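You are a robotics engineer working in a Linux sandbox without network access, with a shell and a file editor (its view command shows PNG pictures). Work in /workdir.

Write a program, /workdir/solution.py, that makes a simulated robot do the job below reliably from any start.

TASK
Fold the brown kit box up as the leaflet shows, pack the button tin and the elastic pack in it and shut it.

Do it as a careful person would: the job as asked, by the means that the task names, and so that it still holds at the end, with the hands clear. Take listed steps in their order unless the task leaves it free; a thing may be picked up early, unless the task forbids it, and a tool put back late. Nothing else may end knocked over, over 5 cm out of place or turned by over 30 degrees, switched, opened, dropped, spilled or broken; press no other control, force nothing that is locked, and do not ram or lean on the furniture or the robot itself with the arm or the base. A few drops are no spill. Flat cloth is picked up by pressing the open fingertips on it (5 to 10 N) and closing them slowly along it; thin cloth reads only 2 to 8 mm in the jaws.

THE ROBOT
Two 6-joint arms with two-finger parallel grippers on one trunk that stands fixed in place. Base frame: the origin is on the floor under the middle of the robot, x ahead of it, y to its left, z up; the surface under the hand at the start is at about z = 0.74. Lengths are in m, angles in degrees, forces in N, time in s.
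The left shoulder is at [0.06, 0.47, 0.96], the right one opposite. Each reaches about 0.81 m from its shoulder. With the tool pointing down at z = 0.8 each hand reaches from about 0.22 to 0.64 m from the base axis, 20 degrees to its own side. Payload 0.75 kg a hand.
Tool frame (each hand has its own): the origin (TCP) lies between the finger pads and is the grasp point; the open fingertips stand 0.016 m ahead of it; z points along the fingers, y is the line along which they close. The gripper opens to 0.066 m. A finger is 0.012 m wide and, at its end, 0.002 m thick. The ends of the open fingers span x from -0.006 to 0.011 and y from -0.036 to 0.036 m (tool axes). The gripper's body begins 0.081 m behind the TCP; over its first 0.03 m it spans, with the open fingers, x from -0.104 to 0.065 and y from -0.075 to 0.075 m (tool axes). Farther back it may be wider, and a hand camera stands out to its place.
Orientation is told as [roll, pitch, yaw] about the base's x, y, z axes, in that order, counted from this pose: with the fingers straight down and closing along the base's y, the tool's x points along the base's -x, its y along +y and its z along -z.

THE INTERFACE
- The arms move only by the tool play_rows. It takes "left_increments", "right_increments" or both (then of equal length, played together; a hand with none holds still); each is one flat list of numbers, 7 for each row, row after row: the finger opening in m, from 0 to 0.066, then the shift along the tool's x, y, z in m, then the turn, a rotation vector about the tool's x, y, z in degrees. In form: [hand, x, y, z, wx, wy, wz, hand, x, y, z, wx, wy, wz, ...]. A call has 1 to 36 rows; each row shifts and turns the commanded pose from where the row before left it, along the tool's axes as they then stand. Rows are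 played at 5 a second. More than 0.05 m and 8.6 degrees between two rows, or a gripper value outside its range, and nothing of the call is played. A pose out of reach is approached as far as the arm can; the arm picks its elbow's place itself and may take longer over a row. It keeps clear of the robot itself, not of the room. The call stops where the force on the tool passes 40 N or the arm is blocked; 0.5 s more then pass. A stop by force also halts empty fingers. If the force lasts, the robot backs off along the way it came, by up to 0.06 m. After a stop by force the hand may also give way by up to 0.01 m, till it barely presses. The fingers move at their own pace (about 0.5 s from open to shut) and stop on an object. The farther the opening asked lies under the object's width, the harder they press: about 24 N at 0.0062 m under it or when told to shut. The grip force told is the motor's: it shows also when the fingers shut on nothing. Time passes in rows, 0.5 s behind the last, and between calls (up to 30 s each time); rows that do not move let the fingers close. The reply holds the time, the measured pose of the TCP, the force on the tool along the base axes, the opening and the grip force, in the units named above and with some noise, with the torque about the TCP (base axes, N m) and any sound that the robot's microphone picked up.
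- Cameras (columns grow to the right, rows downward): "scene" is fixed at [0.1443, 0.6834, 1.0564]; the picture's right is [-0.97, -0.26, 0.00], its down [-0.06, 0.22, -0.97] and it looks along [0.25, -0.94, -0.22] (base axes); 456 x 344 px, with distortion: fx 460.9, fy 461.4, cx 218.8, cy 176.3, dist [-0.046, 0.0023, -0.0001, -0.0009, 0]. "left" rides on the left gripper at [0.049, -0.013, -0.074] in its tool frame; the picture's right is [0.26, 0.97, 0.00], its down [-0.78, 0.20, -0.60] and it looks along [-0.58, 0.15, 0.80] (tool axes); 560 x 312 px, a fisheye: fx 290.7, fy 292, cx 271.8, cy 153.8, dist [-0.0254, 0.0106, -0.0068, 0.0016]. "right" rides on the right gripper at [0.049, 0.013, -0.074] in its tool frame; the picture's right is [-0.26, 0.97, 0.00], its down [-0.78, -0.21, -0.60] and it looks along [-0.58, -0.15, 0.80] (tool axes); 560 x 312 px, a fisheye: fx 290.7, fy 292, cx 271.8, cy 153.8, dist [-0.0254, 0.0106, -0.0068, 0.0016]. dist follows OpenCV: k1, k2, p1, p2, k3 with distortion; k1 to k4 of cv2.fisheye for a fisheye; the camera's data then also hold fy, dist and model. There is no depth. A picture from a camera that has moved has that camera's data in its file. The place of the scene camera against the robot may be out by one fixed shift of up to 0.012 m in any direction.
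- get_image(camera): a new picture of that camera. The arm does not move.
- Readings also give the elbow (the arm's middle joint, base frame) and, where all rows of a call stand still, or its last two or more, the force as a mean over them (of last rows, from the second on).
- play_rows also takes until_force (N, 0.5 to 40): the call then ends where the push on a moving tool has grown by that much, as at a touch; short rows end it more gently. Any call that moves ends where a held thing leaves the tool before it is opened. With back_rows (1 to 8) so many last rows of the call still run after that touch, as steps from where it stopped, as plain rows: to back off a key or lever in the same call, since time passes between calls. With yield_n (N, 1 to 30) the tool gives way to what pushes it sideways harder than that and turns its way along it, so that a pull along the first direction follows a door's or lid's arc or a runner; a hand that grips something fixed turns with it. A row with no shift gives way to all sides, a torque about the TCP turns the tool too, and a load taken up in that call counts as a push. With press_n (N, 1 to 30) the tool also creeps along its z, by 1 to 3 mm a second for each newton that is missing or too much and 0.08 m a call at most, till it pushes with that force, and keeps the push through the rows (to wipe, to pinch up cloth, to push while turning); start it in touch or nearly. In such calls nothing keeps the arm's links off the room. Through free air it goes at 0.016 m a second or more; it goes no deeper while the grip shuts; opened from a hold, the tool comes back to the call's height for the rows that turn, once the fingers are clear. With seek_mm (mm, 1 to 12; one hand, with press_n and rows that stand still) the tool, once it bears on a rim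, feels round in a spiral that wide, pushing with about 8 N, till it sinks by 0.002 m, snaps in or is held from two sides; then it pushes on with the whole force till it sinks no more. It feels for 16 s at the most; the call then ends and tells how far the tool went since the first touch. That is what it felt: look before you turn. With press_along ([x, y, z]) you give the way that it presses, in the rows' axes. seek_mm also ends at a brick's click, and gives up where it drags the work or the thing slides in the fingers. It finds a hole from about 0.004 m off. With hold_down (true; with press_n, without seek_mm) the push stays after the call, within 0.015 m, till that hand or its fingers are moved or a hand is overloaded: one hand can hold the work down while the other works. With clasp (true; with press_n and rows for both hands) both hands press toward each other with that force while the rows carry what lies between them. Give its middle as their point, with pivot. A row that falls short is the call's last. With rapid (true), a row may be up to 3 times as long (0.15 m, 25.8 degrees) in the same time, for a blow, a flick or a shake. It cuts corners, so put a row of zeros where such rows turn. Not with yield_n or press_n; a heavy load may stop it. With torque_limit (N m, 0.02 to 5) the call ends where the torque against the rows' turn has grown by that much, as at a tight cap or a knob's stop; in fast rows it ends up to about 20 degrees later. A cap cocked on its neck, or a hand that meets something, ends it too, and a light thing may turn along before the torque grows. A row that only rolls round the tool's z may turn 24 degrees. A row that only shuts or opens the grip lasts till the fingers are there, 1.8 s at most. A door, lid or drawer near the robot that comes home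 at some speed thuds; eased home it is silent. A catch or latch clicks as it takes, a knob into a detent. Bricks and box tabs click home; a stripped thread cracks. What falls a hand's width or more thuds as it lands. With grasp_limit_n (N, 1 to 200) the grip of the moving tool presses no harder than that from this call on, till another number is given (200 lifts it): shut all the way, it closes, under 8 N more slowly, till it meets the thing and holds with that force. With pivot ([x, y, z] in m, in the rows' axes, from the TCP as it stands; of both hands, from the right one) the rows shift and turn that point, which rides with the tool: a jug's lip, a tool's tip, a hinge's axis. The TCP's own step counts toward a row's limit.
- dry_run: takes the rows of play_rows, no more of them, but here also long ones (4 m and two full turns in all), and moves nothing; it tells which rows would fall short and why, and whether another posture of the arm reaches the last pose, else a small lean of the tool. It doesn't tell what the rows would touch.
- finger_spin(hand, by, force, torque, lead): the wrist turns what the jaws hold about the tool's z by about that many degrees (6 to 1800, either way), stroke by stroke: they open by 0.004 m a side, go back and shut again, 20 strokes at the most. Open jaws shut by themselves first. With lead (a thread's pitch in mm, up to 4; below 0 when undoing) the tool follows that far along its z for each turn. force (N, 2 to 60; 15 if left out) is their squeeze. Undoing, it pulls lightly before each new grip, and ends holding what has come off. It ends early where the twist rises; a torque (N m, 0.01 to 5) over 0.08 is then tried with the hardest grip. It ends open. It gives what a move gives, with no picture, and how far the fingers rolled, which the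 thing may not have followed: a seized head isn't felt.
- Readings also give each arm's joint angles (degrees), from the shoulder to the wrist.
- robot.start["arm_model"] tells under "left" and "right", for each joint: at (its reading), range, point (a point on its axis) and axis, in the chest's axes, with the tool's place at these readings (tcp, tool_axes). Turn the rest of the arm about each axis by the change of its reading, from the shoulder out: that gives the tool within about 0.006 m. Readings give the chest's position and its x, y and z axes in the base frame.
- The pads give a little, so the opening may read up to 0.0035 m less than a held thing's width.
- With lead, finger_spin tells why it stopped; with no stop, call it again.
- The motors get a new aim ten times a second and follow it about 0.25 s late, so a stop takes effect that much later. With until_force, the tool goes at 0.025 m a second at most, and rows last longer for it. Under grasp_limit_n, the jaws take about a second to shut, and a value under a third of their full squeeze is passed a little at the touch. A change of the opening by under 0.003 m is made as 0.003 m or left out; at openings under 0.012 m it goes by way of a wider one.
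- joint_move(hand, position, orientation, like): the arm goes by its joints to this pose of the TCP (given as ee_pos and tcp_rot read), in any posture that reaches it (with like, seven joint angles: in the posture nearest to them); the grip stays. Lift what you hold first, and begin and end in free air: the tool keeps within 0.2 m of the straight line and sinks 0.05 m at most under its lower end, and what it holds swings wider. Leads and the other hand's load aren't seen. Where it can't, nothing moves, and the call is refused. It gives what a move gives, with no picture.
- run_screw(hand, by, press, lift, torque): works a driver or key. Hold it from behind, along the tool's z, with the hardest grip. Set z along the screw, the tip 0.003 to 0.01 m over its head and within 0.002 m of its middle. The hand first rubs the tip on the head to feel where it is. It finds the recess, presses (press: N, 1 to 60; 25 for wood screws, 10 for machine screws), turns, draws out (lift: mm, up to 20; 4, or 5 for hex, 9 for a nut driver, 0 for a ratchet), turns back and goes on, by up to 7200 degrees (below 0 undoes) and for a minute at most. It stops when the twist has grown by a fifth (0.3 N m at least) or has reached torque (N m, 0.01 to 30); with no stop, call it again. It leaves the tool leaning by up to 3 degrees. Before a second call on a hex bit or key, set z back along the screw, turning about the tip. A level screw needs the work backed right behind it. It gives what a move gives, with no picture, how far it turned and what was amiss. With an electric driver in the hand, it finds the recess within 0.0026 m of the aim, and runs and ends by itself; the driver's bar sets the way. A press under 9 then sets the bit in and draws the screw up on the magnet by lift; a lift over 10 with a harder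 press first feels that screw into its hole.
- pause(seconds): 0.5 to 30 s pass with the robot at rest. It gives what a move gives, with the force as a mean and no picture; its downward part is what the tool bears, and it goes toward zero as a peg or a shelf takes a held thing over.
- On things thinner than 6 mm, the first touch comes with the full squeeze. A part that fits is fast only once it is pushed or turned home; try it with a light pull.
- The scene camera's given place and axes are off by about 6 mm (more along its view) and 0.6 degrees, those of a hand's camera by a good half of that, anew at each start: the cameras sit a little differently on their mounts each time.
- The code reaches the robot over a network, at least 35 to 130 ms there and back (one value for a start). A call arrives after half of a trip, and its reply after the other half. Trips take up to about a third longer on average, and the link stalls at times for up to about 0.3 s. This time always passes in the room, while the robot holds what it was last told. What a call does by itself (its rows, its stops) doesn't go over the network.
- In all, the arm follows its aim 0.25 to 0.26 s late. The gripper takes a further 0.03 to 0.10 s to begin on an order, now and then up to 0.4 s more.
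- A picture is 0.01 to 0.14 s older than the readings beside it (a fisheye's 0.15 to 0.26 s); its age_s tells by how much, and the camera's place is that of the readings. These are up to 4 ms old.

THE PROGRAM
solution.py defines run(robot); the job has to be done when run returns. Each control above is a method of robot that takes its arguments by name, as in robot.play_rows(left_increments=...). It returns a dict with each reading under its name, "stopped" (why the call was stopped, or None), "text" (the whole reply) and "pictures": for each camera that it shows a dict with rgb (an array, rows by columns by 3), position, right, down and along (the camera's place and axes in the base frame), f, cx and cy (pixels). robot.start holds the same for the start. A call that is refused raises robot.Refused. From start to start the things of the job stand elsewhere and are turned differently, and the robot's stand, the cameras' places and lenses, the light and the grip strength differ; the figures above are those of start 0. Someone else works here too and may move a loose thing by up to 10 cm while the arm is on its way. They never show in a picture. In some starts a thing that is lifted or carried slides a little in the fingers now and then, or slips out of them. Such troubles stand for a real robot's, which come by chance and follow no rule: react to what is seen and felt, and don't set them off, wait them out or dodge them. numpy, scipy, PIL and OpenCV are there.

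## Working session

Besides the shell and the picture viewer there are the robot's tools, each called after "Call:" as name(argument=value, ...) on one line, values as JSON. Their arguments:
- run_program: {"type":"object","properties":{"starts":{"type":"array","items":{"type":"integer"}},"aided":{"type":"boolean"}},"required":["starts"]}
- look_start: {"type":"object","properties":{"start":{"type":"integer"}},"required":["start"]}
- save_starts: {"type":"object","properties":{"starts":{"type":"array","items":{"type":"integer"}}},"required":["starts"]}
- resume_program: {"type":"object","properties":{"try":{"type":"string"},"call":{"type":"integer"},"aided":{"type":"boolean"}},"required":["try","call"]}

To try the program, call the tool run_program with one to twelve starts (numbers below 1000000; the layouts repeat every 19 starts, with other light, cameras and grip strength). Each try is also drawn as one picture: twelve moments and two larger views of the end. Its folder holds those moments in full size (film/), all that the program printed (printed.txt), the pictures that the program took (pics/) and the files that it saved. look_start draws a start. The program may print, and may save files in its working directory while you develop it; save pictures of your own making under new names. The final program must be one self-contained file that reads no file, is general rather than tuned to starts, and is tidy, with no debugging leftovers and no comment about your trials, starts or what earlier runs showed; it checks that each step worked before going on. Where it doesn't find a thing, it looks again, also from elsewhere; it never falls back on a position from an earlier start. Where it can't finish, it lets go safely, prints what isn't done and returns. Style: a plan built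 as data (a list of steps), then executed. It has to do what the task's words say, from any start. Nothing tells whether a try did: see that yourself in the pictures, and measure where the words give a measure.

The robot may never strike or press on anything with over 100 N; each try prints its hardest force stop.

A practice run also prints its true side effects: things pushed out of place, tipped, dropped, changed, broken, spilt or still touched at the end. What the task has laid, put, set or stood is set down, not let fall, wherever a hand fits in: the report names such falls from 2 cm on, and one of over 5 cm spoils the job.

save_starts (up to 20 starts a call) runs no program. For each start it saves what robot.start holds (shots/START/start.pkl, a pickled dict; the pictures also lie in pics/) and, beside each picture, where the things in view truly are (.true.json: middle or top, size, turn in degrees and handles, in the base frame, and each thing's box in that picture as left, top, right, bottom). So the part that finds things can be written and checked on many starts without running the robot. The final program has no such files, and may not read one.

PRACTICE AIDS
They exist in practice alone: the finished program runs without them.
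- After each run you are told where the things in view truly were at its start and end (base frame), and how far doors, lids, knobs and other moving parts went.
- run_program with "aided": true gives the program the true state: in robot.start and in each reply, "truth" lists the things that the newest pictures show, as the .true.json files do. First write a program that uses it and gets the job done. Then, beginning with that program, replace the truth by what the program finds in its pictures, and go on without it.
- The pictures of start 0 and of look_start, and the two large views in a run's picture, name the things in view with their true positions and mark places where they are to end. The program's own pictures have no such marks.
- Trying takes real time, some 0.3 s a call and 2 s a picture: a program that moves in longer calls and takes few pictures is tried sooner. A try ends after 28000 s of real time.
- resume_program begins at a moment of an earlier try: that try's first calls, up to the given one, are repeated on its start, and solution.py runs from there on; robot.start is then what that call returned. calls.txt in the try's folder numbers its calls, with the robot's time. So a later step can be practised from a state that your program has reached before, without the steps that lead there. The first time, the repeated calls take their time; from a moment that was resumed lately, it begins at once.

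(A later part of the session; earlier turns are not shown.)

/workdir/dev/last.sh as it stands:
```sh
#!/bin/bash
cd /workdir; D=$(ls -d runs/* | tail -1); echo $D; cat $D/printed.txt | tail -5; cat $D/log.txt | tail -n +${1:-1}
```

```bash
cd /workdir; dev/last.sh 1 | cut -c1-130
```

```text
runs/020_start3
down r[-122 -99 1] e[0 1 3] f[-5 -8 9] m[-8 -12 -9] box 0 0 z0 y0 t0
slit r[-121 -96 1] e[1 4 3] f[-1 -1 2] m[-5 -4 -2] box 0 0 z0 y0 t0
open 0.0427
pinch r[-121 -96 0] e[1 4 2] f[-1 -2 4] m[-1 -3 -1] box 0 0 z0 y0 t0
open 0.0422
STOP stopped in row 3 (right hand): the held thing left the tool; the commanded pose is now the measured one
a50 r[-120 -99 4] e[0 0 0] f[2 2 -1] m[-5 5 -3] box -3 -1 z0 y-2 t0
away r[-93 -101 39] e[-1 -1 1] f[-9 -5 4] m[17 -9 -5] box 1 -0 z0 y0 t0
out r[-123 -44 4] e[-2 -4 -1] f[0 -1 3] m[-8 4 9] box 1 -0 z1 y0 t0
120 r[-49 -43 34] e[1 -3 0] f[-6 -7 1] m[9 -11 -3] box 1 -0 z1 y0 t0
130 r[-45 -41 30] e[-1 -1 -1] f[-7 -7 2] m[8 -8 -13] box 1 -0 z0 y0 t0
back r[-93 -42 29] e[-1 -2 -2] f[7 7 -4] m[-5 11 3] box 1 -0 z0 y0 t0
145 r[-36 -41 25] e[1 -1 1] f[-5 -4 3] m[-10 0 8] box 1 -0 z0 y0 t0
back r[-93 -42 30] e[-1 -2 -1] f[7 6 -4] m[-7 13 2] box 1 -0 z0 y0 t0
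160 r[-32 -42 16] e[1 -2 1] f[-8 -6 2] m[-8 6 -2] box 1 -0 z0 y0 t0
back r[-92 -42 30] e[0 -2 -1] f[6 6 -4] m[-5 7 8] box 1 -0 z0 y0 t0
180 r[-29 -43 4] e[1 -3 1] f[-7 -6 3] m[-7 0 -5] box 1 -0 z0 y0 t0
back r[-93 -43 30] e[-1 -3 -1] f[6 6 -4] m[0 12 6] box 1 -0 z0 y0 t0
wait box 1 -0 z0 y0 t0
LIMIT right [45.5 24.7 100.2 -3. 54.4 175.9]
LIMIT right [44.6 25.4 99.1 -3. 54.8 181.9]
LIMIT right [43.7 26.1 97.8 -3. 55.4 187.9]
LIMIT right [42.8 26.8 96.6 -3. 55.9 193.9]
LIMIT right [41.9 27.6 95.2 -3. 56.5 200. ]
LIMIT right [41. 28.4 93.8 -3. 57.1 206. ]
LIMIT right [40.2 29.2 92.4 -3. 57.7 212.1]
LIMIT right [39.3 30. 90.9 -3. 58.4 218.2]
LIMIT right [38.5 30.9 89.3 -3. 59. 224.3]
LIMIT right [37.7 31.8 87.7 -3. 59.8 230.4]
LIMIT right [36.9 32.8 86. -3. 60.5 236.5]
LIMIT right [36.1 33.8 84.2 -3. 61.3 242.7]
LIMIT right [35.4 34.8 82.3 -3. 62.1 248.9]
LIMIT right [34.6 35.8 80.4 -3. 63. 255. ]
LIMIT right [33.9 36.9 78.4 -3. 63.9 261.2]
LIMIT right [33.2 38.1 76.4 -3. 64.9 267.4]
LIMIT right [32.5 39.2 74.2 -3. 65.9 273.7]
LIMIT right [31.8 40.4 71.9 -3. 66.9 279.9]
LIMIT right [31.1 41.7 69.5 -3. 68. 286.1]
LIMIT right [30.5 43.1 67. -3. 69.2 292.4]
LIMIT right [30.1 43.8 65.6 -3. 69.8 295.8]
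LIMIT right [29.9 44.2 64.9 -3. 70.2 297.6]
LIMIT right [29.8 44.4 64.6 -3. 70.3 298.4]
LIMIT right [29.8 44.5 64.4 -3. 70.4 298.7]
LIMIT right [29.8 45.6 65.2 -3. 68.5 298.7]
LIMIT right [29.8 46.8 65.8 -3. 66.7 298.7]
LIMIT right [29.8 48.1 66.2 -3. 64.9 298.7]
LIMIT right [29.8 49.5 66.5 -3. 63.3 298.7]
LIMIT right [29.8 50.3 66.6 -3. 62.4 298.7]
LIMIT right [29.8 50.7 66.6 -3. 61.9 298.7]
LIMIT right [29.8 50.9 66.6 -3. 61.8 298.7]
LIMIT right [29.8 51. 66.6 -3. 61.7 298.7]
LIMIT right [29.8 51.4 66.6 -3. 61.3 298.7]
LIMIT right [29.8 51.7 66.6 -3. 61. 298.7]
LIMIT right [29.8 52.1 66.6 -3. 60.6 298.7]
down r[-137 -132 8] e[-258 -32 10] f[6 4 -5] m[-7 8 -3] box -2 -1 z0 y-1 t0
LIMIT right [29.8 52.1 66.6 -3. 60.6 298.7]
LIMIT right [29.8 52.1 66.6 -3. 60.6 298.7]
LIMIT right [29.8 52.1 66.6 -3. 60.6 298.7]
LIMIT right [29.8 52.1 66.6 -3. 60.6 298.7]
LIMIT right [29.8 52.1 66.6 -3. 60.6 298.7]
LIMIT right [29.8 52.1 66.6 -3. 60.6 298.7]
LIMIT right [29.8 52.1 66.6 -3. 60.6 298.7]
LIMIT right [29.8 52.1 66.6 -3. 60.6 298.7]
LIMIT right [29.8 52.1 66.6 -3. 60.6 298.7]
LIMIT right [29.8 52.1 66.6 -3. 60.6 298.7]
LIMIT right [29.8 52.1 66.6 -3. 60.6 298.7]
LIMIT right [29.8 52.1 66.6 -3. 60.6 298.7]
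LIMIT right [29.8 52.1 66.6 -3. 60.6 298.7]
LIMIT right [29.8 52.1 66.6 -3. 60.6 298.7]
LIMIT right [29.8 52.1 66.6 -3. 60.6 298.7]
LIMIT right [29.8 52.1 66.6 -3. 60.6 298.7]
LIMIT right [29.8 52.1 66.6 -3. 60.6 298.7]
LIMIT right [29.8 52.1 66.6 -3. 60.6 298.7]
slit r[-137 -132 9] e[-259 -32 11] f[4 2 -4] m[3 -3 -10] box -2 -1 z0 y-1 t0
open 0.0396
LIMIT right [29.8 52.1 66.6 -3. 60.6 298.7]
LIMIT right [29.8 52.1 66.6 -3. 60.6 298.7]
pinch r[-137 -132 9] e[-259 -32 11] f[4 3 -4] m[-4 1 11] box -2 -1 z0 y-1 t0
open 0.0
LIMIT right [30.8 48.7 73. -6. 53.2 301.3]
LIMIT right [31.8 45.9 78.8 -9.9 46.2 305. ]
LIMIT right [32.9 43.5 84.1 -15. 39.4 310.1]
LIMIT right [34.1 41.6 88.9 -22.1 33.2 317.4]
LIMIT right [35.3 40.1 93.3 -32.2 27.8 327.7]
LIMIT right [36.6 39. 97.3 -46.3 23.8 342.2]
LIMIT right [37.8 38.4 101. -64.4 21.8 360.8]
LIMIT right [39.1 38.3 104.2 -83.4 22.5 380.5]
LIMIT right [40.5 38.6 106.9 -99.5 25.6 397.4]
LIMIT right [41.2 39. 108.3 -106.5 28.1 404.8]
LIMIT right [41.5 39.2 108.9 -109.5 29.5 408.1]
LIMIT right [41.7 39.3 109.1 -110.7 30.2 409.4]
LIMIT right [41.8 39.4 109.2 -111.2 30.4 409.9]
a50 r[-94 -627 22] e[-209 -527 3] f[-7 5 3] m[6 3 -19] box -2 -1 z0 y-1 t0
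LIMIT right [41.8 39.4 109.2 -111.2 30.4 409.9]
LIMIT right [41.8 39.4 109.2 -111.2 30.4 409.9]
LIMIT right [43. 36.7 112. -110. 31.1 409.7]
LIMIT right [43.6 35.4 113.3 -109.3 31.4 409.5]
LIMIT right [43.9 34.8 113.9 -108.9 31.5 409.4]
LIMIT right [44. 34.6 114.1 -108.8 31.6 409.4]
away r[-85 -612 44] e[-177 -512 6] f[-2 0 -6] m[-12 -3 5] box -2 -1 z0 y-1 t0
LIMIT right [42.9 33.8 109.7 -91.1 26.3 390.7]
LIMIT right [41.7 34. 104.4 -68.2 24.7 367.1]
LIMIT right [40.5 35.1 98.4 -46.3 27.5 344.7]
LIMIT right [39.3 37. 91.5 -30.2 33.6 328.5]
LIMIT right [38.2 39.8 83.8 -19.5 41.7 317.9]
LIMIT right [37.1 43.5 74.9 -12.2 51. 311. ]
LIMIT right [36.1 48.4 64.5 -7. 61.3 306.7]
LIMIT right [35.2 54.7 51.6 -3. 72.9 304. ]
LIMIT right [35.2 56.4 52.2 -3. 70.6 304. ]
LIMIT right [35.2 57.5 52.4 -3. 69.4 304. ]
LIMIT right [35.2 58. 52.4 -3. 68.9 304. ]
LIMIT right [35.2 58.2 52.4 -3. 68.6 304. ]
LIMIT right [35.2 58.3 52.4 -3. 68.5 304. ]
out r[-110 -592 26] e[-231 -552 22] f[8 21 31] m[83 -19 -17] box -2 -1 z0 y-1 t0
LIMIT right [35.5 57.3 54.6 -3. 67.4 304.3]
LIMIT right [35.8 56.2 56.7 -3. 66.3 304.6]
LIMIT right [35.9 55.4 57.6 -3. 66.3 304.7]
LIMIT right [36. 54.6 58.4 -3. 66.3 304.9]
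LIMIT right [36.1 53.7 59.3 -3. 66.2 305. ]
LIMIT right [36.3 52.9 60.2 -3. 66.1 305.1]
LIMIT right [36.5 52.1 61.2 -3. 65.9 305.3]
LIMIT right [36.6 51.3 62.2 -3. 65.8 305.5]
LIMIT right [36.8 50.4 63.4 -3. 65.4 305.7]
LIMIT right [37. 49.5 64.6 -3. 65.1 305.9]
LIMIT right [37.4 48.3 66.5 -3. 64.5 306.3]
LIMIT right [37.8 47.1 68.3 -3. 63.8 306.6]
LIMIT right [38.2 46. 70.3 -3. 63. 307. ]
LIMIT right [38.6 44.9 72.2 -3. 62.2 307.4]
LIMIT right [39. 44. 74.2 -3. 61.1 307.9]
LIMIT right [39.3 43.5 75.5 -3. 60.3 308.2]
LIMIT right [39.7 43. 76.8 -3. 59.5 308.5]
120 r[-133 -605 87] e[-182 -565 52] f[6 -1 -7] m[9 -20 -6] box -2 -1 z0 y-1 t0
LIMIT right [39.2 43.7 75.1 -3. 60.5 308.1]
LIMIT right [38.8 44.4 73.2 -3. 61.6 307.7]
LIMIT right [39.2 43.7 75.1 -3. 60.5 308.1]
LIMIT right [39.7 43. 76.8 -3. 59.5 308.5]
LIMIT right [39.8 42.8 77.6 -3. 58.9 308.7]
LIMIT right [40. 42.6 78.4 -3. 58.3 308.9]
130 r[-136 -610 90] e[-180 -570 59] f[6 -1 -7] m[2 -13 -15] box -2 -1 z0 y-1 t0
wait box -2 -1 z0 y-1 t0
LIMIT right [39.8 42.8 77.6 -3. 58.9 308.7]
LIMIT right [39.2 43.6 75.1 -3. 60.6 308.1]
LIMIT right [38.8 44.4 73.3 -3. 61.5 307.7]
LIMIT right [38.4 45.2 71.5 -3. 62.5 307.3]
LIMIT right [37.9 46.8 69. -3. 63.5 306.8]
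LIMIT right [37.4 48.4 66.3 -3. 64.5 306.2]
LIMIT right [37.1 49.3 64.8 -3. 65.1 305.9]
LIMIT right [36.9 49.8 64. -3. 65.5 305.8]
LIMIT right [36.9 50. 63.7 -3. 65.6 305.7]
LIMIT right [36.9 50.1 63.5 -3. 65.7 305.7]
back r[-132 -596 47] e[-224 -556 16] f[-4 1 5] m[-2 16 -9] box -2 -1 z0 y-1 t0
wait box -2 -1 z0 y-1 t0
LIMIT right [36.9 47.8 62.8 -3. 68.7 305.7]
LIMIT right [36.9 46.7 62.1 -3. 70.4 305.7]
LIMIT right [36.9 46.2 61.7 -3. 71.3 305.7]
LIMIT right [36.9 46. 61.5 -3. 71.7 305.7]
LIMIT right [36.9 45.9 61.5 -3. 71.9 305.7]
sides box -2 -1 z0 y-1 t0
CP sides 67
```

```bash
cd /workdir; ls; ls dev runs | head -80
```

```text
dev
pics
runs
shots
solution.py
start0
v
dev:
base0.py
cal_out.pkl
cam0.py
e1.py
e2.py
e3.py
e4.py
e_cal.py
e_lag.py
e_sag.py
kin.py
last.sh
lib.py
mk.sh
mont.py
sagS.pkl
state.py
t_cal.py
t_err.py
t_fing.py
t_lag.py
t_lay.py
t_sag.py
t_sag2.py
t_templ.py
vis.py
x.sh
xr.sh

runs:
002_start18
003_start3
004_start3
005_start1
005_start12
005_start25
006_start1
007_start12
008_start3
009_start3
010_start3
011_start3
012_start3
013_start3
013_start41
014_start3
015_start3
016_start3
017_start3
018_start3
019_start3
020_start3
```

```bash
cd /workdir; cat dev/lib.py; cat dev/x.sh dev/xr.sh dev/last.sh
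```

```text
import numpy as np, cv2, pickle, json
from cam0 import *
from vis import *
from kin import *
np.set_printoptions(precision=1, suppress=True, linewidth=200)
LOG=open('log.txt','w')
def log(*a): LOG.write(' '.join(' '.join(str(x) for x in a).split()).replace('[ ','[')+'\n'); LOG.flush()
def rvec(R): return cv2.Rodrigues(R)[0].ravel()
TIP=np.array([0.0023,0,0.016])
KP=np.array([150,265,227,60,37,10.])
BAND=np.radians([.31,.55,.46,.17,.12,.27])
SAG=np.array([[0,0,0,0],[5.5,4.3,.6,0],[0,2.85,5.7,-1],[0,0,8.7,.8],[0,0,3.5,1.75],[0,0,0,0]])/1000
def sag(h,q):
    p,R,ax,pt=fk(h,q,True); V=np.array([pt[2]-pt[0],pt[3]-pt[2],R[:,2]*.1,R[:,0]*.1])
    return (SAG*(ax@np.cross(V,[0,0,9.81]).T)).sum(1)
def aim(lean,toward,cam):
    """fingers lean (deg from straight down) pointing toward azimuth; tool x toward azimuth cam (deg in box frame, 0=+u, 90=+v)"""
    t=np.radians(toward)
    return rotm(np.radians(lean)*np.array([np.sin(t),-np.cos(t),0]))@Rz(np.radians(cam+180))@R0
def at(p,R,g,side):
    """middle tip position that puts the finger on tool side `side` (+-1) at p"""
    return np.array(p,float)-R[:,1]*side*g/2
class Hand:
    def __init__(s,W,name):
        s.W,s.name,s.robot=W,name,W.robot; st=s.robot.start
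        s.q=qread(name,st[name+'_joint angles']); s.read(st)
        s.p,s.R=fk(name,s.q+sag(name,s.q)); s.R=R0.copy(); s.slow=np.zeros(6); s.fast=np.zeros(6); s.dir=np.zeros(6); s.g=st[name+'_opening']; s.qd=s.q.copy(); s.comp=np.zeros(6); s.F=np.zeros(3)
        s.x=np.zeros(9); s.P=np.diag(np.r_[np.radians([.7,.7,.7,2.5,2,1.5]),.004,.004,.002]**2); s.loc=np.zeros(3)
    def mount(s,c):
        p,R=fk(s.name,s.q); sg=-1 if s.name=='left' else 1
        s.o0=R.T@(c['position']-p); s.A0=axes(c)@R; u,_,vt=np.linalg.svd(s.A0); s.A0=u@vt
        s.o,s.A,n=fit_fingers(c,s.o0,s.A0,s.g)
    def read(s,r):
        n=s.name; s.q=ik(n,np.array(r[n+'_ee_pos']),rpy(*r[n+'_tcp_rot']),qread(n,r[n+'_joint angles'])); s.f=np.array(r[n+'_ft_force']); s.open=r[n+'_opening']
    def true(s,q=None):
        p,R=fk(s.name,(s.q if q is None else q)+s.x[:6]); return p+s.x[6:]+s.loc,R
    def tip(s,q=None):
        p,R=s.true(q); Rb,tb=s.W.B; return Rb.T@(p+R@TIP-tb)*1000,Rb.T@R
    def emit(s,rows,g):
        Rb,tb=s.W.B
        p,R,ax,pt=fk(s.name,s.qd,True); s.qc=s.qd+sag(s.name,s.qd)+s.slow+s.fast+s.dir*BAND+np.cross(ax,p+R@TIP-pt)@(Rb@s.F)/KP; p,R=fk(s.name,s.qc)
        n=max(1,int(np.ceil(max(np.linalg.norm(p-s.p)/0.048,np.degrees(np.linalg.norm(rvec(s.R.T@R)))/8.4))))
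        rv=rvec(s.R.T@R)/n; d=(p-s.p)/n
        for i in range(n): rows.append([g,*(s.R.T@d),*np.degrees(rv)]); s.R=s.R@rotm(rv)
        s.p,s.R=p,R
    def plan(s,way,speed=150,turn=35,ff=1,push=None):
        """way: list of (tip mm, R or None, opening mm or None) in box frame"""
        Rb,tb=s.W.B; t0,Ra=s.tip(s.qd); rows=[]; g=s.g
        for i,w in enumerate(way):
            t1=np.array(w[0],float); R1=Ra if len(w)<2 or w[1] is None else w[1]
            if len(w)>2 and w[2] is not None: g=w[2]/1000
            rv=rvec(Ra.T@R1); T=max(np.linalg.norm(t1-t0)/speed,np.degrees(np.linalg.norm(rv))/turn); n=max(1,int(np.ceil(T*5-0.01)))
            ks=list(np.arange(1,n+1)/n)
            if i==len(way)-1 and max(np.linalg.norm(t1-t0)/n/6,np.degrees(np.linalg.norm(rv))/n/2)>1: ks=ks[:-1]+[1-.45/n,1-.17/n,1-.05/n,1]
            for k in ks:
                R=Rb@Ra@rotm(rv*k); p=Rb@(t0+(t1-t0)*k)/1000+tb-R@TIP
                q=ik(s.name,p-s.x[6:]-s.loc,R,s.qd+s.x[:6])-s.x[:6]
                if (q<LIM[:,0]).any() or (q>LIM[:,1]).any() or q[2]<0.25: log('LIMIT',s.name,np.degrees(q))
                s.dir=np.clip(s.dir+(q-s.qd)/np.radians(.05),-1,1); s.fast*=np.exp(-np.abs(q-s.qd).max()/.15); s.qd=q; s.emit(rows,g)
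            t0,Ra=t1,R1
        s.g=g
        if push is not None:
            F0=s.F
            for k in (1,2,3): s.F=F0+(np.array(push)-F0)*k/3; s.emit(rows,g)
        return rows
    def settle(s,tol):
        for i in range(6):
            e=s.tip()[0]-s.tip(s.qd)[0]; dq=s.qd-s.q
            if np.linalg.norm(e)<tol: break
            sg=np.sign(dq); act=np.abs(dq)*[.45,.45,.35,.2,.2,.02]>.0002
            same=act&(sg*s.dir>.9); rev=act&~same
            s.fast+=np.where(act,dq,0)-np.where(rev,.25*sg*BAND,0); s.dir=np.where(act,sg,s.dir)
            rows=[]; s.emit(rows,s.g); s.W.play({s.name:rows},free=False)
    def go(s,*way,tag='',speed=150,turn=35,ff=1,push=None,tol=None,**kw):
        r=s.W.play({s.name:s.plan(way,speed,turn,ff,push)},free=bool(tol),**kw)
        if tol:
            s.learn(); s.settle(tol)
        s.W.report(tag,s); return r
    def learn(s):
        d=.25*np.clip(s.qd-s.q+s.fast,-.01,.01); s.slow+=d; s.fast-=d
    def look(s,fit=True):
        c=s.W.pic(s.name)
        if not fit: return
        Rb,tb=s.W.B; p,R=s.true(); At=s.A@R.T; eye=p+R@s.o; dbg={}
        Rc,tc,n,m=fit_flat(c,At@Rb,At@(tb-eye),radii=(30,18,10,5,3,3),dbg=dbg)
        eye=Rb@(-Rc.T@tc)+tb; Rt=(Rc@Rb.T).T@s.A; pt=eye-Rt@s.o
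        s.loc[:]=0; p,R,ax,pts=fk(s.name,s.q+s.x[:6],True)
        J=np.r_[np.c_[np.cross(ax,p-pts).T,np.eye(3)],np.c_[ax.T,np.zeros((3,3))]]
        y=np.r_[pt-p-s.x[6:],rvec(Rt@R.T)]; N=np.diag(np.r_[[.0012]*3,[.005]*3]**2)
        if n>40:
            K=s.P@J.T@np.linalg.inv(J@s.P@J.T+N); s.x=s.x+K@y; s.P=s.P-K@J@s.P
        log('look',s.name,n,round(m,2),'innov',y[:3]*1000,np.degrees(y[3:]),'x',np.degrees(s.x[:6]),s.x[6:]*1000)
NAMES={'left side':'sL','right side':'sR','left front ear':'feL','right front ear':'feR','left back ear':'beL','right back ear':'beR','front wall':'F','wall top':'T','inner wall':'I','back wall':'B','lid':'Lid','left lid wing':'wL','right lid wing':'wR','lid flap':'Fl'}
class World:
    def __init__(s,robot):
        s.robot=robot; s.truth=robot.start['truth']; s.ang={}; s.pics=[]; s.lag=[]; s.n=0; s.cps={}
        if 'STATE' in globals():
            d=pickle.loads(bytes.fromhex(STATE)); s.B=d['B']; s.n=d['n']; s.ang=d['ang']; s.L,s.R=Hand.__new__(Hand),Hand.__new__(Hand)
            for h,k in ((s.L,'L'),(s.R,'R')): h.__dict__.update(d[k]); h.W,h.robot=s,robot
            return
        s.B=box_pose(s.truth)
        s.L,s.R=Hand(s,'left'),Hand(s,'right'); s.pics=[]; s.lag=[]
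        for h in (s.L,s.R):
            if h.name in robot.start['pictures']: h.mount(robot.start['pictures'][h.name])
    def play(s,rows,free=False,**kw):
        n=max(map(len,rows.values()))
        for r in rows.values(): r+=[[r[-1][0]]+[0]*6]*(n-len(r))
        for i in range(0,n,36):
            s.n+=1; r=s.robot.play_rows(**{h+'_increments':[float(x) for row in v[i:i+36] for x in row] for h,v in rows.items()},**kw)
            q0={h.name:h.q for h in (s.L,s.R)}; s.L.read(r); s.R.read(r); s.last=r; s.lag+=[dict(h=h.name,q0=q0[h.name],q=h.q,qc=h.qc,qd=h.qd,F=h.F,free=free,dir=h.dir,f=h.f,m=r[h.name+'_moment'],n=n) for h in (s.L,s.R) if h.name in rows and i+36>=n]; s.truth=r['truth']
            if r['stopped']:
                log('STOP',r['stopped'])
                for h in (s.L,s.R):
                    if h.name in rows: h.p,h.R=fk(h.name,h.q+sag(h.name,h.q)+h.slow); h.qd=h.q.copy(); h.dir[:]=0; h.fast[:]=0
                break
        return r
    def both(s,l,r,tag='',**kw):
        s.play({'left':s.L.plan(l,**kw),'right':s.R.plan(r,**kw)},free=True); s.L.learn(); s.R.learn(); s.report(tag,s.L,s.R)
    def pic(s,c):
        s.n+=1; r=s.robot.get_image(camera=c); s.truth=r['truth']; p=r['pictures'][c]
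        s.pics.append(dict(cam=c,pic=p,truth=s.truth,B=s.B,hands={h.name:dict(q=h.q,x=h.x,o=h.o,A=h.A,g=h.open) for h in (s.L,s.R)})); return p
    def state(s):
        new={NAMES[t['name'][14:]]:t['now'] for t in s.truth if 'now' in t}; s.ang.update(new)
        b=[t for t in s.truth if t['name']=='brown kit box']
        if b:
            Rb,tb=box_pose(s.truth); d=s.B[0].T@(tb-s.B[1])*1000
            bs='box %.0f %.0f z%.0f y%.0f t%.0f'%(d[0],d[1],b[0]['centre'][2]*1000-741,np.degrees(rvec(s.B[0].T@Rb)[2]),b[0].get('tilt',0))
        else: bs=''
        return bs+' '+' '.join('%s=%.0f'%(k,v) for k,v in sorted(new.items()) if abs(v)>0.5)
    def report(s,tag,*hs):
        if not tag: s.state(); return
        ex=[l for l in s.last['text'].split('\n') if 'sound' in l or 'heard' in l]
        log(tag.ljust(6),' '.join('%s%s e%s f%s m%s'%(h.name[0],h.tip()[0].round(0).astype(int),(h.tip()[0]-h.tip(h.qd)[0]).round(0).astype(int),h.f.round(0).astype(int),(np.array(s.last[h.name+'_moment'])*100).round().astype(int)) for h in hs),s.state(),*ex)
    def cp(s,name):
        s.wait(0.5,name); f=lambda h:{k:v for k,v in h.__dict__.items() if k not in('W','robot')}
        s.cps[name]=dict(B=s.B,n=s.n,ang=s.ang,L=f(s.L),R=f(s.R)); open('cp_%s.txt'%name,'w').write(pickle.dumps(s.cps[name]).hex()); log('CP',name,s.n)
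    def rebox(s): s.B=box_pose(s.truth)
    def wait(s,t,tag='wait'):
        s.n+=1; s.last=s.robot.pause(seconds=t); s.truth=s.last['truth']; s.L.read(s.last); s.R.read(s.last); s.report(tag)
    def calibrate(s):
        L,R=s.L,s.R
        s.both([((-60,330,200),aim(0,0,180),66)],[((-30,-60,200),aim(0,0,180))]); R.look()
        R.go(((-30,-40,130),aim(20,120,-90)),tol=9); R.look()
        R.go(((-60,-40,130),aim(25,0,-130)),tol=9); R.look()
        s.both([((-30,60,150),aim(25,-90,180))],[((-50,-260,170),aim(0,0,-120))]); L.look()
        L.go(((-20,20,130),aim(30,-70,90)),tol=9); L.look()
    def save(s): pickle.dump(s.pics,open('pics.pkl','wb')); pickle.dump(s.lag,open('lag.pkl','wb'))

def about(p,R,piv,axis,deg):
    M=rotm(np.array(axis,float)*np.radians(deg)); piv=np.array(piv,float)
    return piv+M@(np.array(p,float)-piv),M@R
dev/mk.sh dev/cam0.py dev/vis.py dev/kin.py dev/lib.py "$@"
#!/bin/bash
# xr.sh run_dir cpname file : build with state
cd /workdir; echo "STATE='$(cat runs/$1/cp_$2.txt)'" > dev/state.py; grep "CP $2 " runs/$1/log.txt; dev/mk.sh dev/cam0.py dev/vis.py dev/kin.py dev/lib.py dev/state.py "${@:3}"
#!/bin/bash
cd /workdir; D=$(ls -d runs/* | tail -1); echo $D; cat $D/printed.txt | tail -5; cat $D/log.txt | tail -n +${1:-1}
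```

```bash
cd /workdir; cat dev/e4.py; cat dev/vis.py; cat dev/kin.py; cat dev/cam0.py
```

```text
def pinch(W,s):
    R=W.R; A=aim(0,0,90 if s<0 else -90); u=121.7*s
    R.go(((u,-100,80),A,58)); R.go(((u,-100,8),),speed=80,tol=2)
    p=(u,-100,-2); R.go((p,),speed=20,tag='down')
    R.go(*[(p,A,g) for g in (54.9,51.8,48.7,45.6,42.5,39.4) for k in range(3)],tag='slit'); log('open',R.open)
    R.go(*[(p,A,0)]*2,tag='pinch'); log('open',R.open)
    p0=(u,-100,-1); f=lambda a:about(p0,A,(96.5*s,0,1.5),(0,-s,0),a)
    R.go(*[f(a) for a in (10,20,30,40,50)],tag='a50',turn=25)
    p,Rr=f(50); R.go((p,Rr,54),(p,Rr,54),(p-Rr[:,2]*30,),tag='away')
def push(W,s):
    R=W.R; A=aim(0,0,90 if s<0 else -90); sd=np.sign(A[0,1])*s
    def f(a,dep=12,g=60):
        t=np.radians(a); e=np.array([s*(96.5+49*np.cos(t)+1.5*np.sin(t)),-40,1.5+49*np.sin(t)-1.5*np.cos(t)])
        if a>90: e=np.array([s*(96.5+(49-dep)*np.cos(t)+1.5*np.sin(t)),-40,1.5+(49-dep)*np.sin(t)-1.5*np.cos(t)+dep])
        return at(e-[0,0,dep],A,g,sd),A,g
    R.go((f(20)[0]+[8*s,0,40],A,60),(f(20)[0]+[8*s,0,0],),tag='out')
    R.go((f(20)[0]+[-2*s,0,0],),*[(f(a)[0]+[-3*s,0,0],) for a in (30,40,50,60,75,90)],f(105),f(120),speed=40,tag='120')
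    for a in ((130,145,160,180) if s<0 else (130,)):
        r=R.go(f(100),*[f(b) for b in range(120,a+1,5)],speed=40,tag=str(a))
        if s>0: W.wait(20)
        R.go(f(125),f(110),f(91),f(60),speed=60,tag='back')
        if r['stopped']: break
    W.wait(20)
    R.go((f(60)[0]+[0,0,50],))
def run(robot):
    W=World(robot); L,R=W.L,W.R
    for s in (-1,1):
        pinch(W,s); W.pic('scene'); push(W,s); W.pic('scene')
    W.cp('sides'); W.save()
import numpy as np, cv2
from scipy.spatial.transform import Rotation as Rot
from cam0 import *
TABLE=0.74; HALF=1.5
def rotm(v): return cv2.Rodrigues(np.asarray(v,float))[0]
def mirror(poly): return [(-u,v) for u,v in poly][::-1]
def sym(half): return half+mirror(half)
SIDE=[(96.5,-83.2),(145.5,-83.2),(145.5,83.2),(96.5,83.2)]
FEAR=[(100,83.2),(143.6,83.2),(143.6,122),(133.5,141.6),(100,141.6)]
BEAR=[(100,-83.2),(100,-139.2),(133,-139.2),(143.4,-120),(143.4,-83.2)]
WING=[(92,-141),(92,-290.7),(131.7,-277),(131.7,-186),(122,-166),(108.3,-149)]
# name: parent, point on hinge, axis, outline
PANELS={'base':(None,None,None,sym([(96.5,-86.6),(96.5,86.6)])),
 'front':('base',(0,86.6),(1,0),sym([(95,86.6),(95,135.7)])),
 'top':('front',(0,135.7),(1,0),sym([(93,135.7),(93,142.5)])),
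 'inner':('top',(0,142.5),(1,0),sym([(92,142.5),(92,187.5),(72,187.5),(70,190.7),(40,190.7),(38,187.5)])),
 'back':('base',(0,-86.6),(-1,0),sym([(95,-135.4),(95,-86.6)])),
 'lid':('back',(0,-135.4),(-1,0),sym([(92,-298.1),(92,-135.4)])),
 'flap':('lid',(0,-298.1),(-1,0),sym([(76,-338),(88,-298.1)]))}
for s,t in ((1,'L'),(-1,'R')):
    m=(lambda p:p) if s>0 else mirror
    PANELS['side'+t]=('base',(96.5*s,0),(0,-s),m(SIDE))
    PANELS['fear'+t]=('side'+t,(0,83.2),(1,0),m(FEAR))
    PANELS['bear'+t]=('side'+t,(0,-83.2),(-1,0),m(BEAR))
    PANELS['wing'+t]=('lid',(92*s,0),(0,-s),m(WING))
OUT=sym([(75.5,-338.4),(87,-299),(92,-298.1),(93,-290.5),(131.7,-277),(131.7,-186),(122,-166),(108.3,-149),(94,-141.5),(100,-139.2),(133,-139.2),(143.4,-120),(143.4,-83.2),(145.5,-83),(145.5,83),(143.6,83.2),(143.6,122),(133.5,141.6),(100,141.6),(94,142.5),(91.3,187.7),(72,187.7),(68,190.7),(39,190.7),(35,187.7)])
def samples(poly,step=5,minlen=9):
    P=[];N=[]
    for a,b in zip(poly,poly[1:]+poly[:1]):
        a=np.array(a,float);b=np.array(b,float);L=np.linalg.norm(b-a)
        if L<minlen: continue
        n=max(1,int(L/step)); t=(np.arange(n)+.5)/n
        P+=list(a+t[:,None]*(b-a)); N+=[np.array([b[1]-a[1],a[0]-b[0]])/L]*n
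    return np.array(P),np.array(N)
def grab(im,uv):
    uv=uv.astype(np.float32); return cv2.remap(im,uv[...,0],uv[...,1],cv2.INTER_LINEAR,borderMode=cv2.BORDER_REPLICATE)
def fit_flat(c,Rcb,tcb,radii=(25,14,8,5,3,3),prior=(0.02,0.05),dbg=None,poly=None):
    """Rcb,tcb: box->camera. refine 6 dof"""
    rgb=cv2.GaussianBlur(c['rgb'].astype(np.float32),(0,0),0.7); H,W=rgb.shape[:2]
    P,N=samples(poly or OUT); P=np.c_[P,np.zeros(len(P))]/1000; N=np.c_[N,np.zeros(len(N))]; T=np.cross([0,0,1],N)
    x=np.zeros(6)
    def pose(x): d=rotm(x[3:]); return d@Rcb, d@tcb+x[:3]
    def pr(x,X): R,t=pose(x); return proj_cam(c,X@R.T+t)
    g=np.mgrid[-90:90:10,-290:180:10].reshape(2,-1).T/1000; uv=pr(x,np.c_[g,np.zeros(len(g))])
    ok=(uv[:,0]>0)&(uv[:,0]<W)&(uv[:,1]>0)&(uv[:,1]<H)
    col=grab(rgb,uv[ok][None])[0]; col=col[(col[:,0]>60)&(col[:,0]>1.2*col[:,2])]
    al=np.median(col[:,2]/col[:,0]); lev=np.median(col[:,0])
    G=rgb[...,2]-al*rgb[...,0]; dark=cv2.dilate((rgb.max(2)<0.42*lev).astype(np.uint8),np.ones((1,1)))
    dark=cv2.dilate(cv2.morphologyEx(dark,cv2.MORPH_OPEN,np.ones((4,4))),np.ones((5,5))).astype(np.float32)
    for r in radii:
        R,t=pose(x); eye=-R.T@t
        X=P.copy(); X[:,2]=np.where(((eye-P)*N).sum(1)>0,0,0.003)
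        uv=pr(x,X); tt=pr(x,X+0.001*T)-uv; tt/=np.linalg.norm(tt,axis=1,keepdims=True); n=np.c_[tt[:,1],-tt[:,0]]
        n*=np.sign(((pr(x,X+0.001*N)-uv)*n).sum(1))[:,None]
        o=np.arange(-r-1,r+1.01,0.5); S=uv[:,None]+o[None,:,None]*n[:,None]
        prof=(grab(G,S)+grab(G,S+tt[:,None])+grab(G,S-tt[:,None]))/3; bad=(grab(dark,S)>0)|(S[...,0]<2)|(S[...,0]>W-3)|(S[...,1]<2)|(S[...,1]>H-3)
        d=(prof[:,2:]-prof[:,:-2]); d[bad[:,1:-1]]=0; oo=o[1:-1]
        k=np.argmax(d*np.exp(-0.5*(oo/r)**2),1).clip(1,len(oo)-2); i=np.arange(len(k))
        a,b,e=d[i,k-1],d[i,k],d[i,k+1]; off=oo[k]+0.25*np.clip((a-e)/np.minimum(a-2*b+e,-1e-6),-1,1)
        ok=(b>0.025*lev)&(a>0)&(e>0)&~bad[:,len(o)//2]
        tgt=uv+off[:,None]*n
        for it in range(3):
            u0=pr(x,X); res=((u0-tgt)*n).sum(1)[ok]
            J=np.stack([((pr(x+1e-5*e_,X)-u0)*n).sum(1)[ok]/1e-5 for e_ in np.eye(6)],1)
            w=1/(1+(res/max(0.5,r/5))**2); W0=np.repeat(1/np.array(prior)**2,3)*max(1,r*r/9)
            x=x-np.linalg.solve(J.T@(J*w[:,None])+np.diag(W0),J.T@(w*res)+W0*x)
    if dbg is not None: dbg.update(uv=pr(x,X),ok=ok,res=res,X=X,dark=dark,al=al,lev=lev,N=N,scale=((pr(x,X+0.001*N)-pr(x,X))*n).sum(1),cov=np.linalg.inv(J.T@(J*w[:,None])+np.diag(W0)))
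    return pose(x)+(int((np.abs(res)<1).sum()),np.median(np.abs(res)))
def box_pose(things):
    d={x['name']:x for x in things}; b=d['brown kit box']
    return rotm([0,0,np.radians(b['yaw']+180)]), np.array(b['centre'][:2]+[TABLE])

FING=[[(-2.6,0,16),(7.1,0,16)],[(-23.5,6.5,-42),(-2.6,0,16)],[(7.1,1.5,16),(14,13,-14)]]
def fit_fingers(c,o,A,g,FING=FING,dbg=None):
    """o,A nominal camera place and axes in tool frame -> refined"""
    X=[];T=[];ID=[]
    for s in (-1,1):
        for j,(a,b) in enumerate(FING):
            a=np.array(a)*[1,s,1]/1000+[0,s*g/2,0]; b=np.array(b)*[1,s,1]/1000+[0,s*g/2,0]
            t=np.linspace(.25,.75,8) if j==0 else np.linspace(.06,.94,20)
            X+=list(a+t[:,None]*(b-a)); T+=[(b-a)/np.linalg.norm(b-a)*s]*len(t); ID+=[(s,j,tt) for tt in t]
    X=np.array(X);T=np.array(T)
    G=cv2.GaussianBlur(c['rgb'][...,0].astype(np.float32),(0,0),0.7); H,W=G.shape
    x=np.zeros(6)
    def pr(x,X): return proj_cam(c,(X-o-x[:3])@(rotm(x[3:])@A).T)
    for r in (22,12,6,3,2):
        uv=pr(x,X); tt=pr(x,X+0.001*T)-uv; tt/=np.linalg.norm(tt,axis=1,keepdims=True); n=np.c_[tt[:,1],-tt[:,0]]
        of=np.arange(-r-1,r+1.01,0.5); S=uv[:,None]+of[None,:,None]*n[:,None]
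        prof=(grab(G,S)+grab(G,S+tt[:,None])+grab(G,S-tt[:,None]))/3
        d=prof[:,2:]-prof[:,:-2]; oo=of[1:-1]
        k=np.argmax(d/(prof[:,1:-1]+10)**(r>4)*np.exp(-0.5*(oo/r)**2),1).clip(1,len(oo)-2); i=np.arange(len(k))
        a,b,e=d[i,k-1],d[i,k],d[i,k+1]; off=oo[k]+0.25*np.clip((a-e)/np.minimum(a-2*b+e,-1e-6),-1,1)
        ok=(b>6)&(uv[:,1]<H-4); tgt=uv+off[:,None]*n
        for it in range(3):
            u0=pr(x,X); res=((u0-tgt)*n).sum(1)[ok]
            J=np.stack([((pr(x+1e-5*e_,X)-u0)*n).sum(1)[ok]/1e-5 for e_ in np.eye(6)],1)
            w=1/(1+(res/max(0.5,r/5))**2); W0=np.repeat(1/np.array([0.003,0.003])**2,3)
            x=x-np.linalg.solve(J.T@(J*w[:,None])+np.diag(W0),J.T@(w*res)+W0*x)
    if dbg is not None: dbg.update(uv=pr(x,X),res=res,ok=ok,ID=np.array(ID),x=x)
    return o+x[:3],rotm(x[3:])@A,int((np.abs(res)<0.7).sum())
import numpy as np, cv2
from scipy.spatial.transform import Rotation as Rot
R0 = np.diag([-1., 1., -1.])
def Rz(a): c,s=np.cos(a),np.sin(a); return np.array([[c,-s,0],[s,c,0],[0,0,1.]])
def Ry(a): c,s=np.cos(a),np.sin(a); return np.array([[c,0,s],[0,1.,0],[-s,0,c]])
def rpy(r, p, y): return Rot.from_euler('xyz', [r, p, y], degrees=True).as_matrix() @ R0
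UP,FORE,HAND,BEND=0.3059,0.3000,0.1997,np.radians(11.22)
SH={'left':np.array([0.06,0.47,0.96]),'right':np.array([0.06,-0.47,0.96])}
LIM=np.radians([[-175,175],[-104,70],[2,178],[-175,175],[-105,126],[-175,175]])
def qread(h,a):
    a=np.radians(a); s=-1 if h=='left' else 1
    return np.array([s*a[0],a[1],a[3],s*a[4],a[5],s*a[6]])
def fk(h,q,full=False):
    A=Rz(q[0]); e=SH[h]+UP*(A@Ry(q[1]+BEND))[:,2]; F=A@Ry(q[1]+q[2]); w=e+FORE*F[:,2]
    G=F@Rz(q[3]); R=G@Ry(q[4])@Rz(q[5]); p=w+HAND*R[:,2]
    if full:
        ax=np.array([[0,0,1.],A[:,1],A[:,1],F[:,2],G[:,1],R[:,2]]); pt=np.array([SH[h],SH[h],e,w,w,w])
        return p,R,ax,pt
    return p,R
def ik(h,p,R,near):
    d=p-HAND*R[:,2]-SH[h]; D=np.linalg.norm(d); az=np.arctan2(d[1],d[0])
    el=np.arccos(np.clip((D*D-UP**2-FORE**2)/(2*UP*FORE),-1,1))
    up=np.arctan2(np.hypot(d[0],d[1]),d[2])-np.arctan2(FORE*np.sin(el),UP+FORE*np.cos(el))
    M=(Rz(az)@Ry(up+el)).T@R
    b=np.arccos(np.clip(M[2,2],-1,1)); a=np.arctan2(M[1,2],M[0,2]); c=np.arctan2(M[2,1],-M[2,0])
    wrap=lambda x,n:(x-n+np.pi)%(2*np.pi)-np.pi+n
    sols=[np.array([az,up-BEND,el+BEND,wrap(a+k,near[3]),s*b,wrap(c+k,near[5])]) for k,s in((0,1),(np.pi,-1))]
    return min(sols,key=lambda q:np.abs(q-near).sum())
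import numpy as np, cv2
def axes(c): return np.array([c['right'],c['down'],c['along']],float)
def proj_cam(c,Q):
    k=c['dist']
    if c['model']=='fisheye':
        r=np.hypot(Q[...,0],Q[...,1])+1e-12; th=np.arctan2(r,Q[...,2]); t2=th*th
        s=th*(1+t2*(k[0]+t2*(k[1]+t2*(k[2]+t2*k[3]))))/r
        x,y=Q[...,0]*s,Q[...,1]*s
    else:
        a,b=Q[...,0]/Q[...,2],Q[...,1]/Q[...,2]; r2=a*a+b*b; d=1+r2*(k[0]+r2*(k[1]+r2*k[4]))
        x=a*d+2*k[2]*a*b+k[3]*(r2+2*a*a); y=b*d+k[2]*(r2+2*b*b)+2*k[3]*a*b
    return np.stack([c['f']*x+c['cx'],c['fy']*y+c['cy']],-1)
def proj(c,P): return proj_cam(c,(np.asarray(P)-c['position'])@axes(c).T)
def rays_cam(c,uv):
    uv=np.asarray(uv,float); K=np.array([[c['f'],0,c['cx']],[0,c['fy'],c['cy']],[0,0,1.]])
    f=cv2.fisheye.undistortPoints if c['model']=='fisheye' else cv2.undistortPoints
    n=f(uv.reshape(-1,1,2),K,np.array(c['dist'],float)).reshape(-1,2)
    d=np.c_[n,np.ones(len(n))]; return d/np.linalg.norm(d,axis=1,keepdims=True)
def on_plane(c,uv,z):
    d=rays_cam(c,uv)@axes(c); return c['position']+d*((z-c['position'][2])/d[:,2])[:,None]
def rect(c,o,yaw,ur,vr,res,z=0.743):
    u=np.arange(ur[0],ur[1],res); v=np.arange(vr[0],vr[1],res); V,U=np.meshgrid(v,u)
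    a=np.radians(yaw); P=np.stack([o[0]+U*np.cos(a)-V*np.sin(a),o[1]+U*np.sin(a)+V*np.cos(a),np.full_like(U,z)],-1)
    uv=proj(c,P).astype(np.float32)
    return cv2.remap(c['rgb'],uv[...,0],uv[...,1],cv2.INTER_CUBIC)
```

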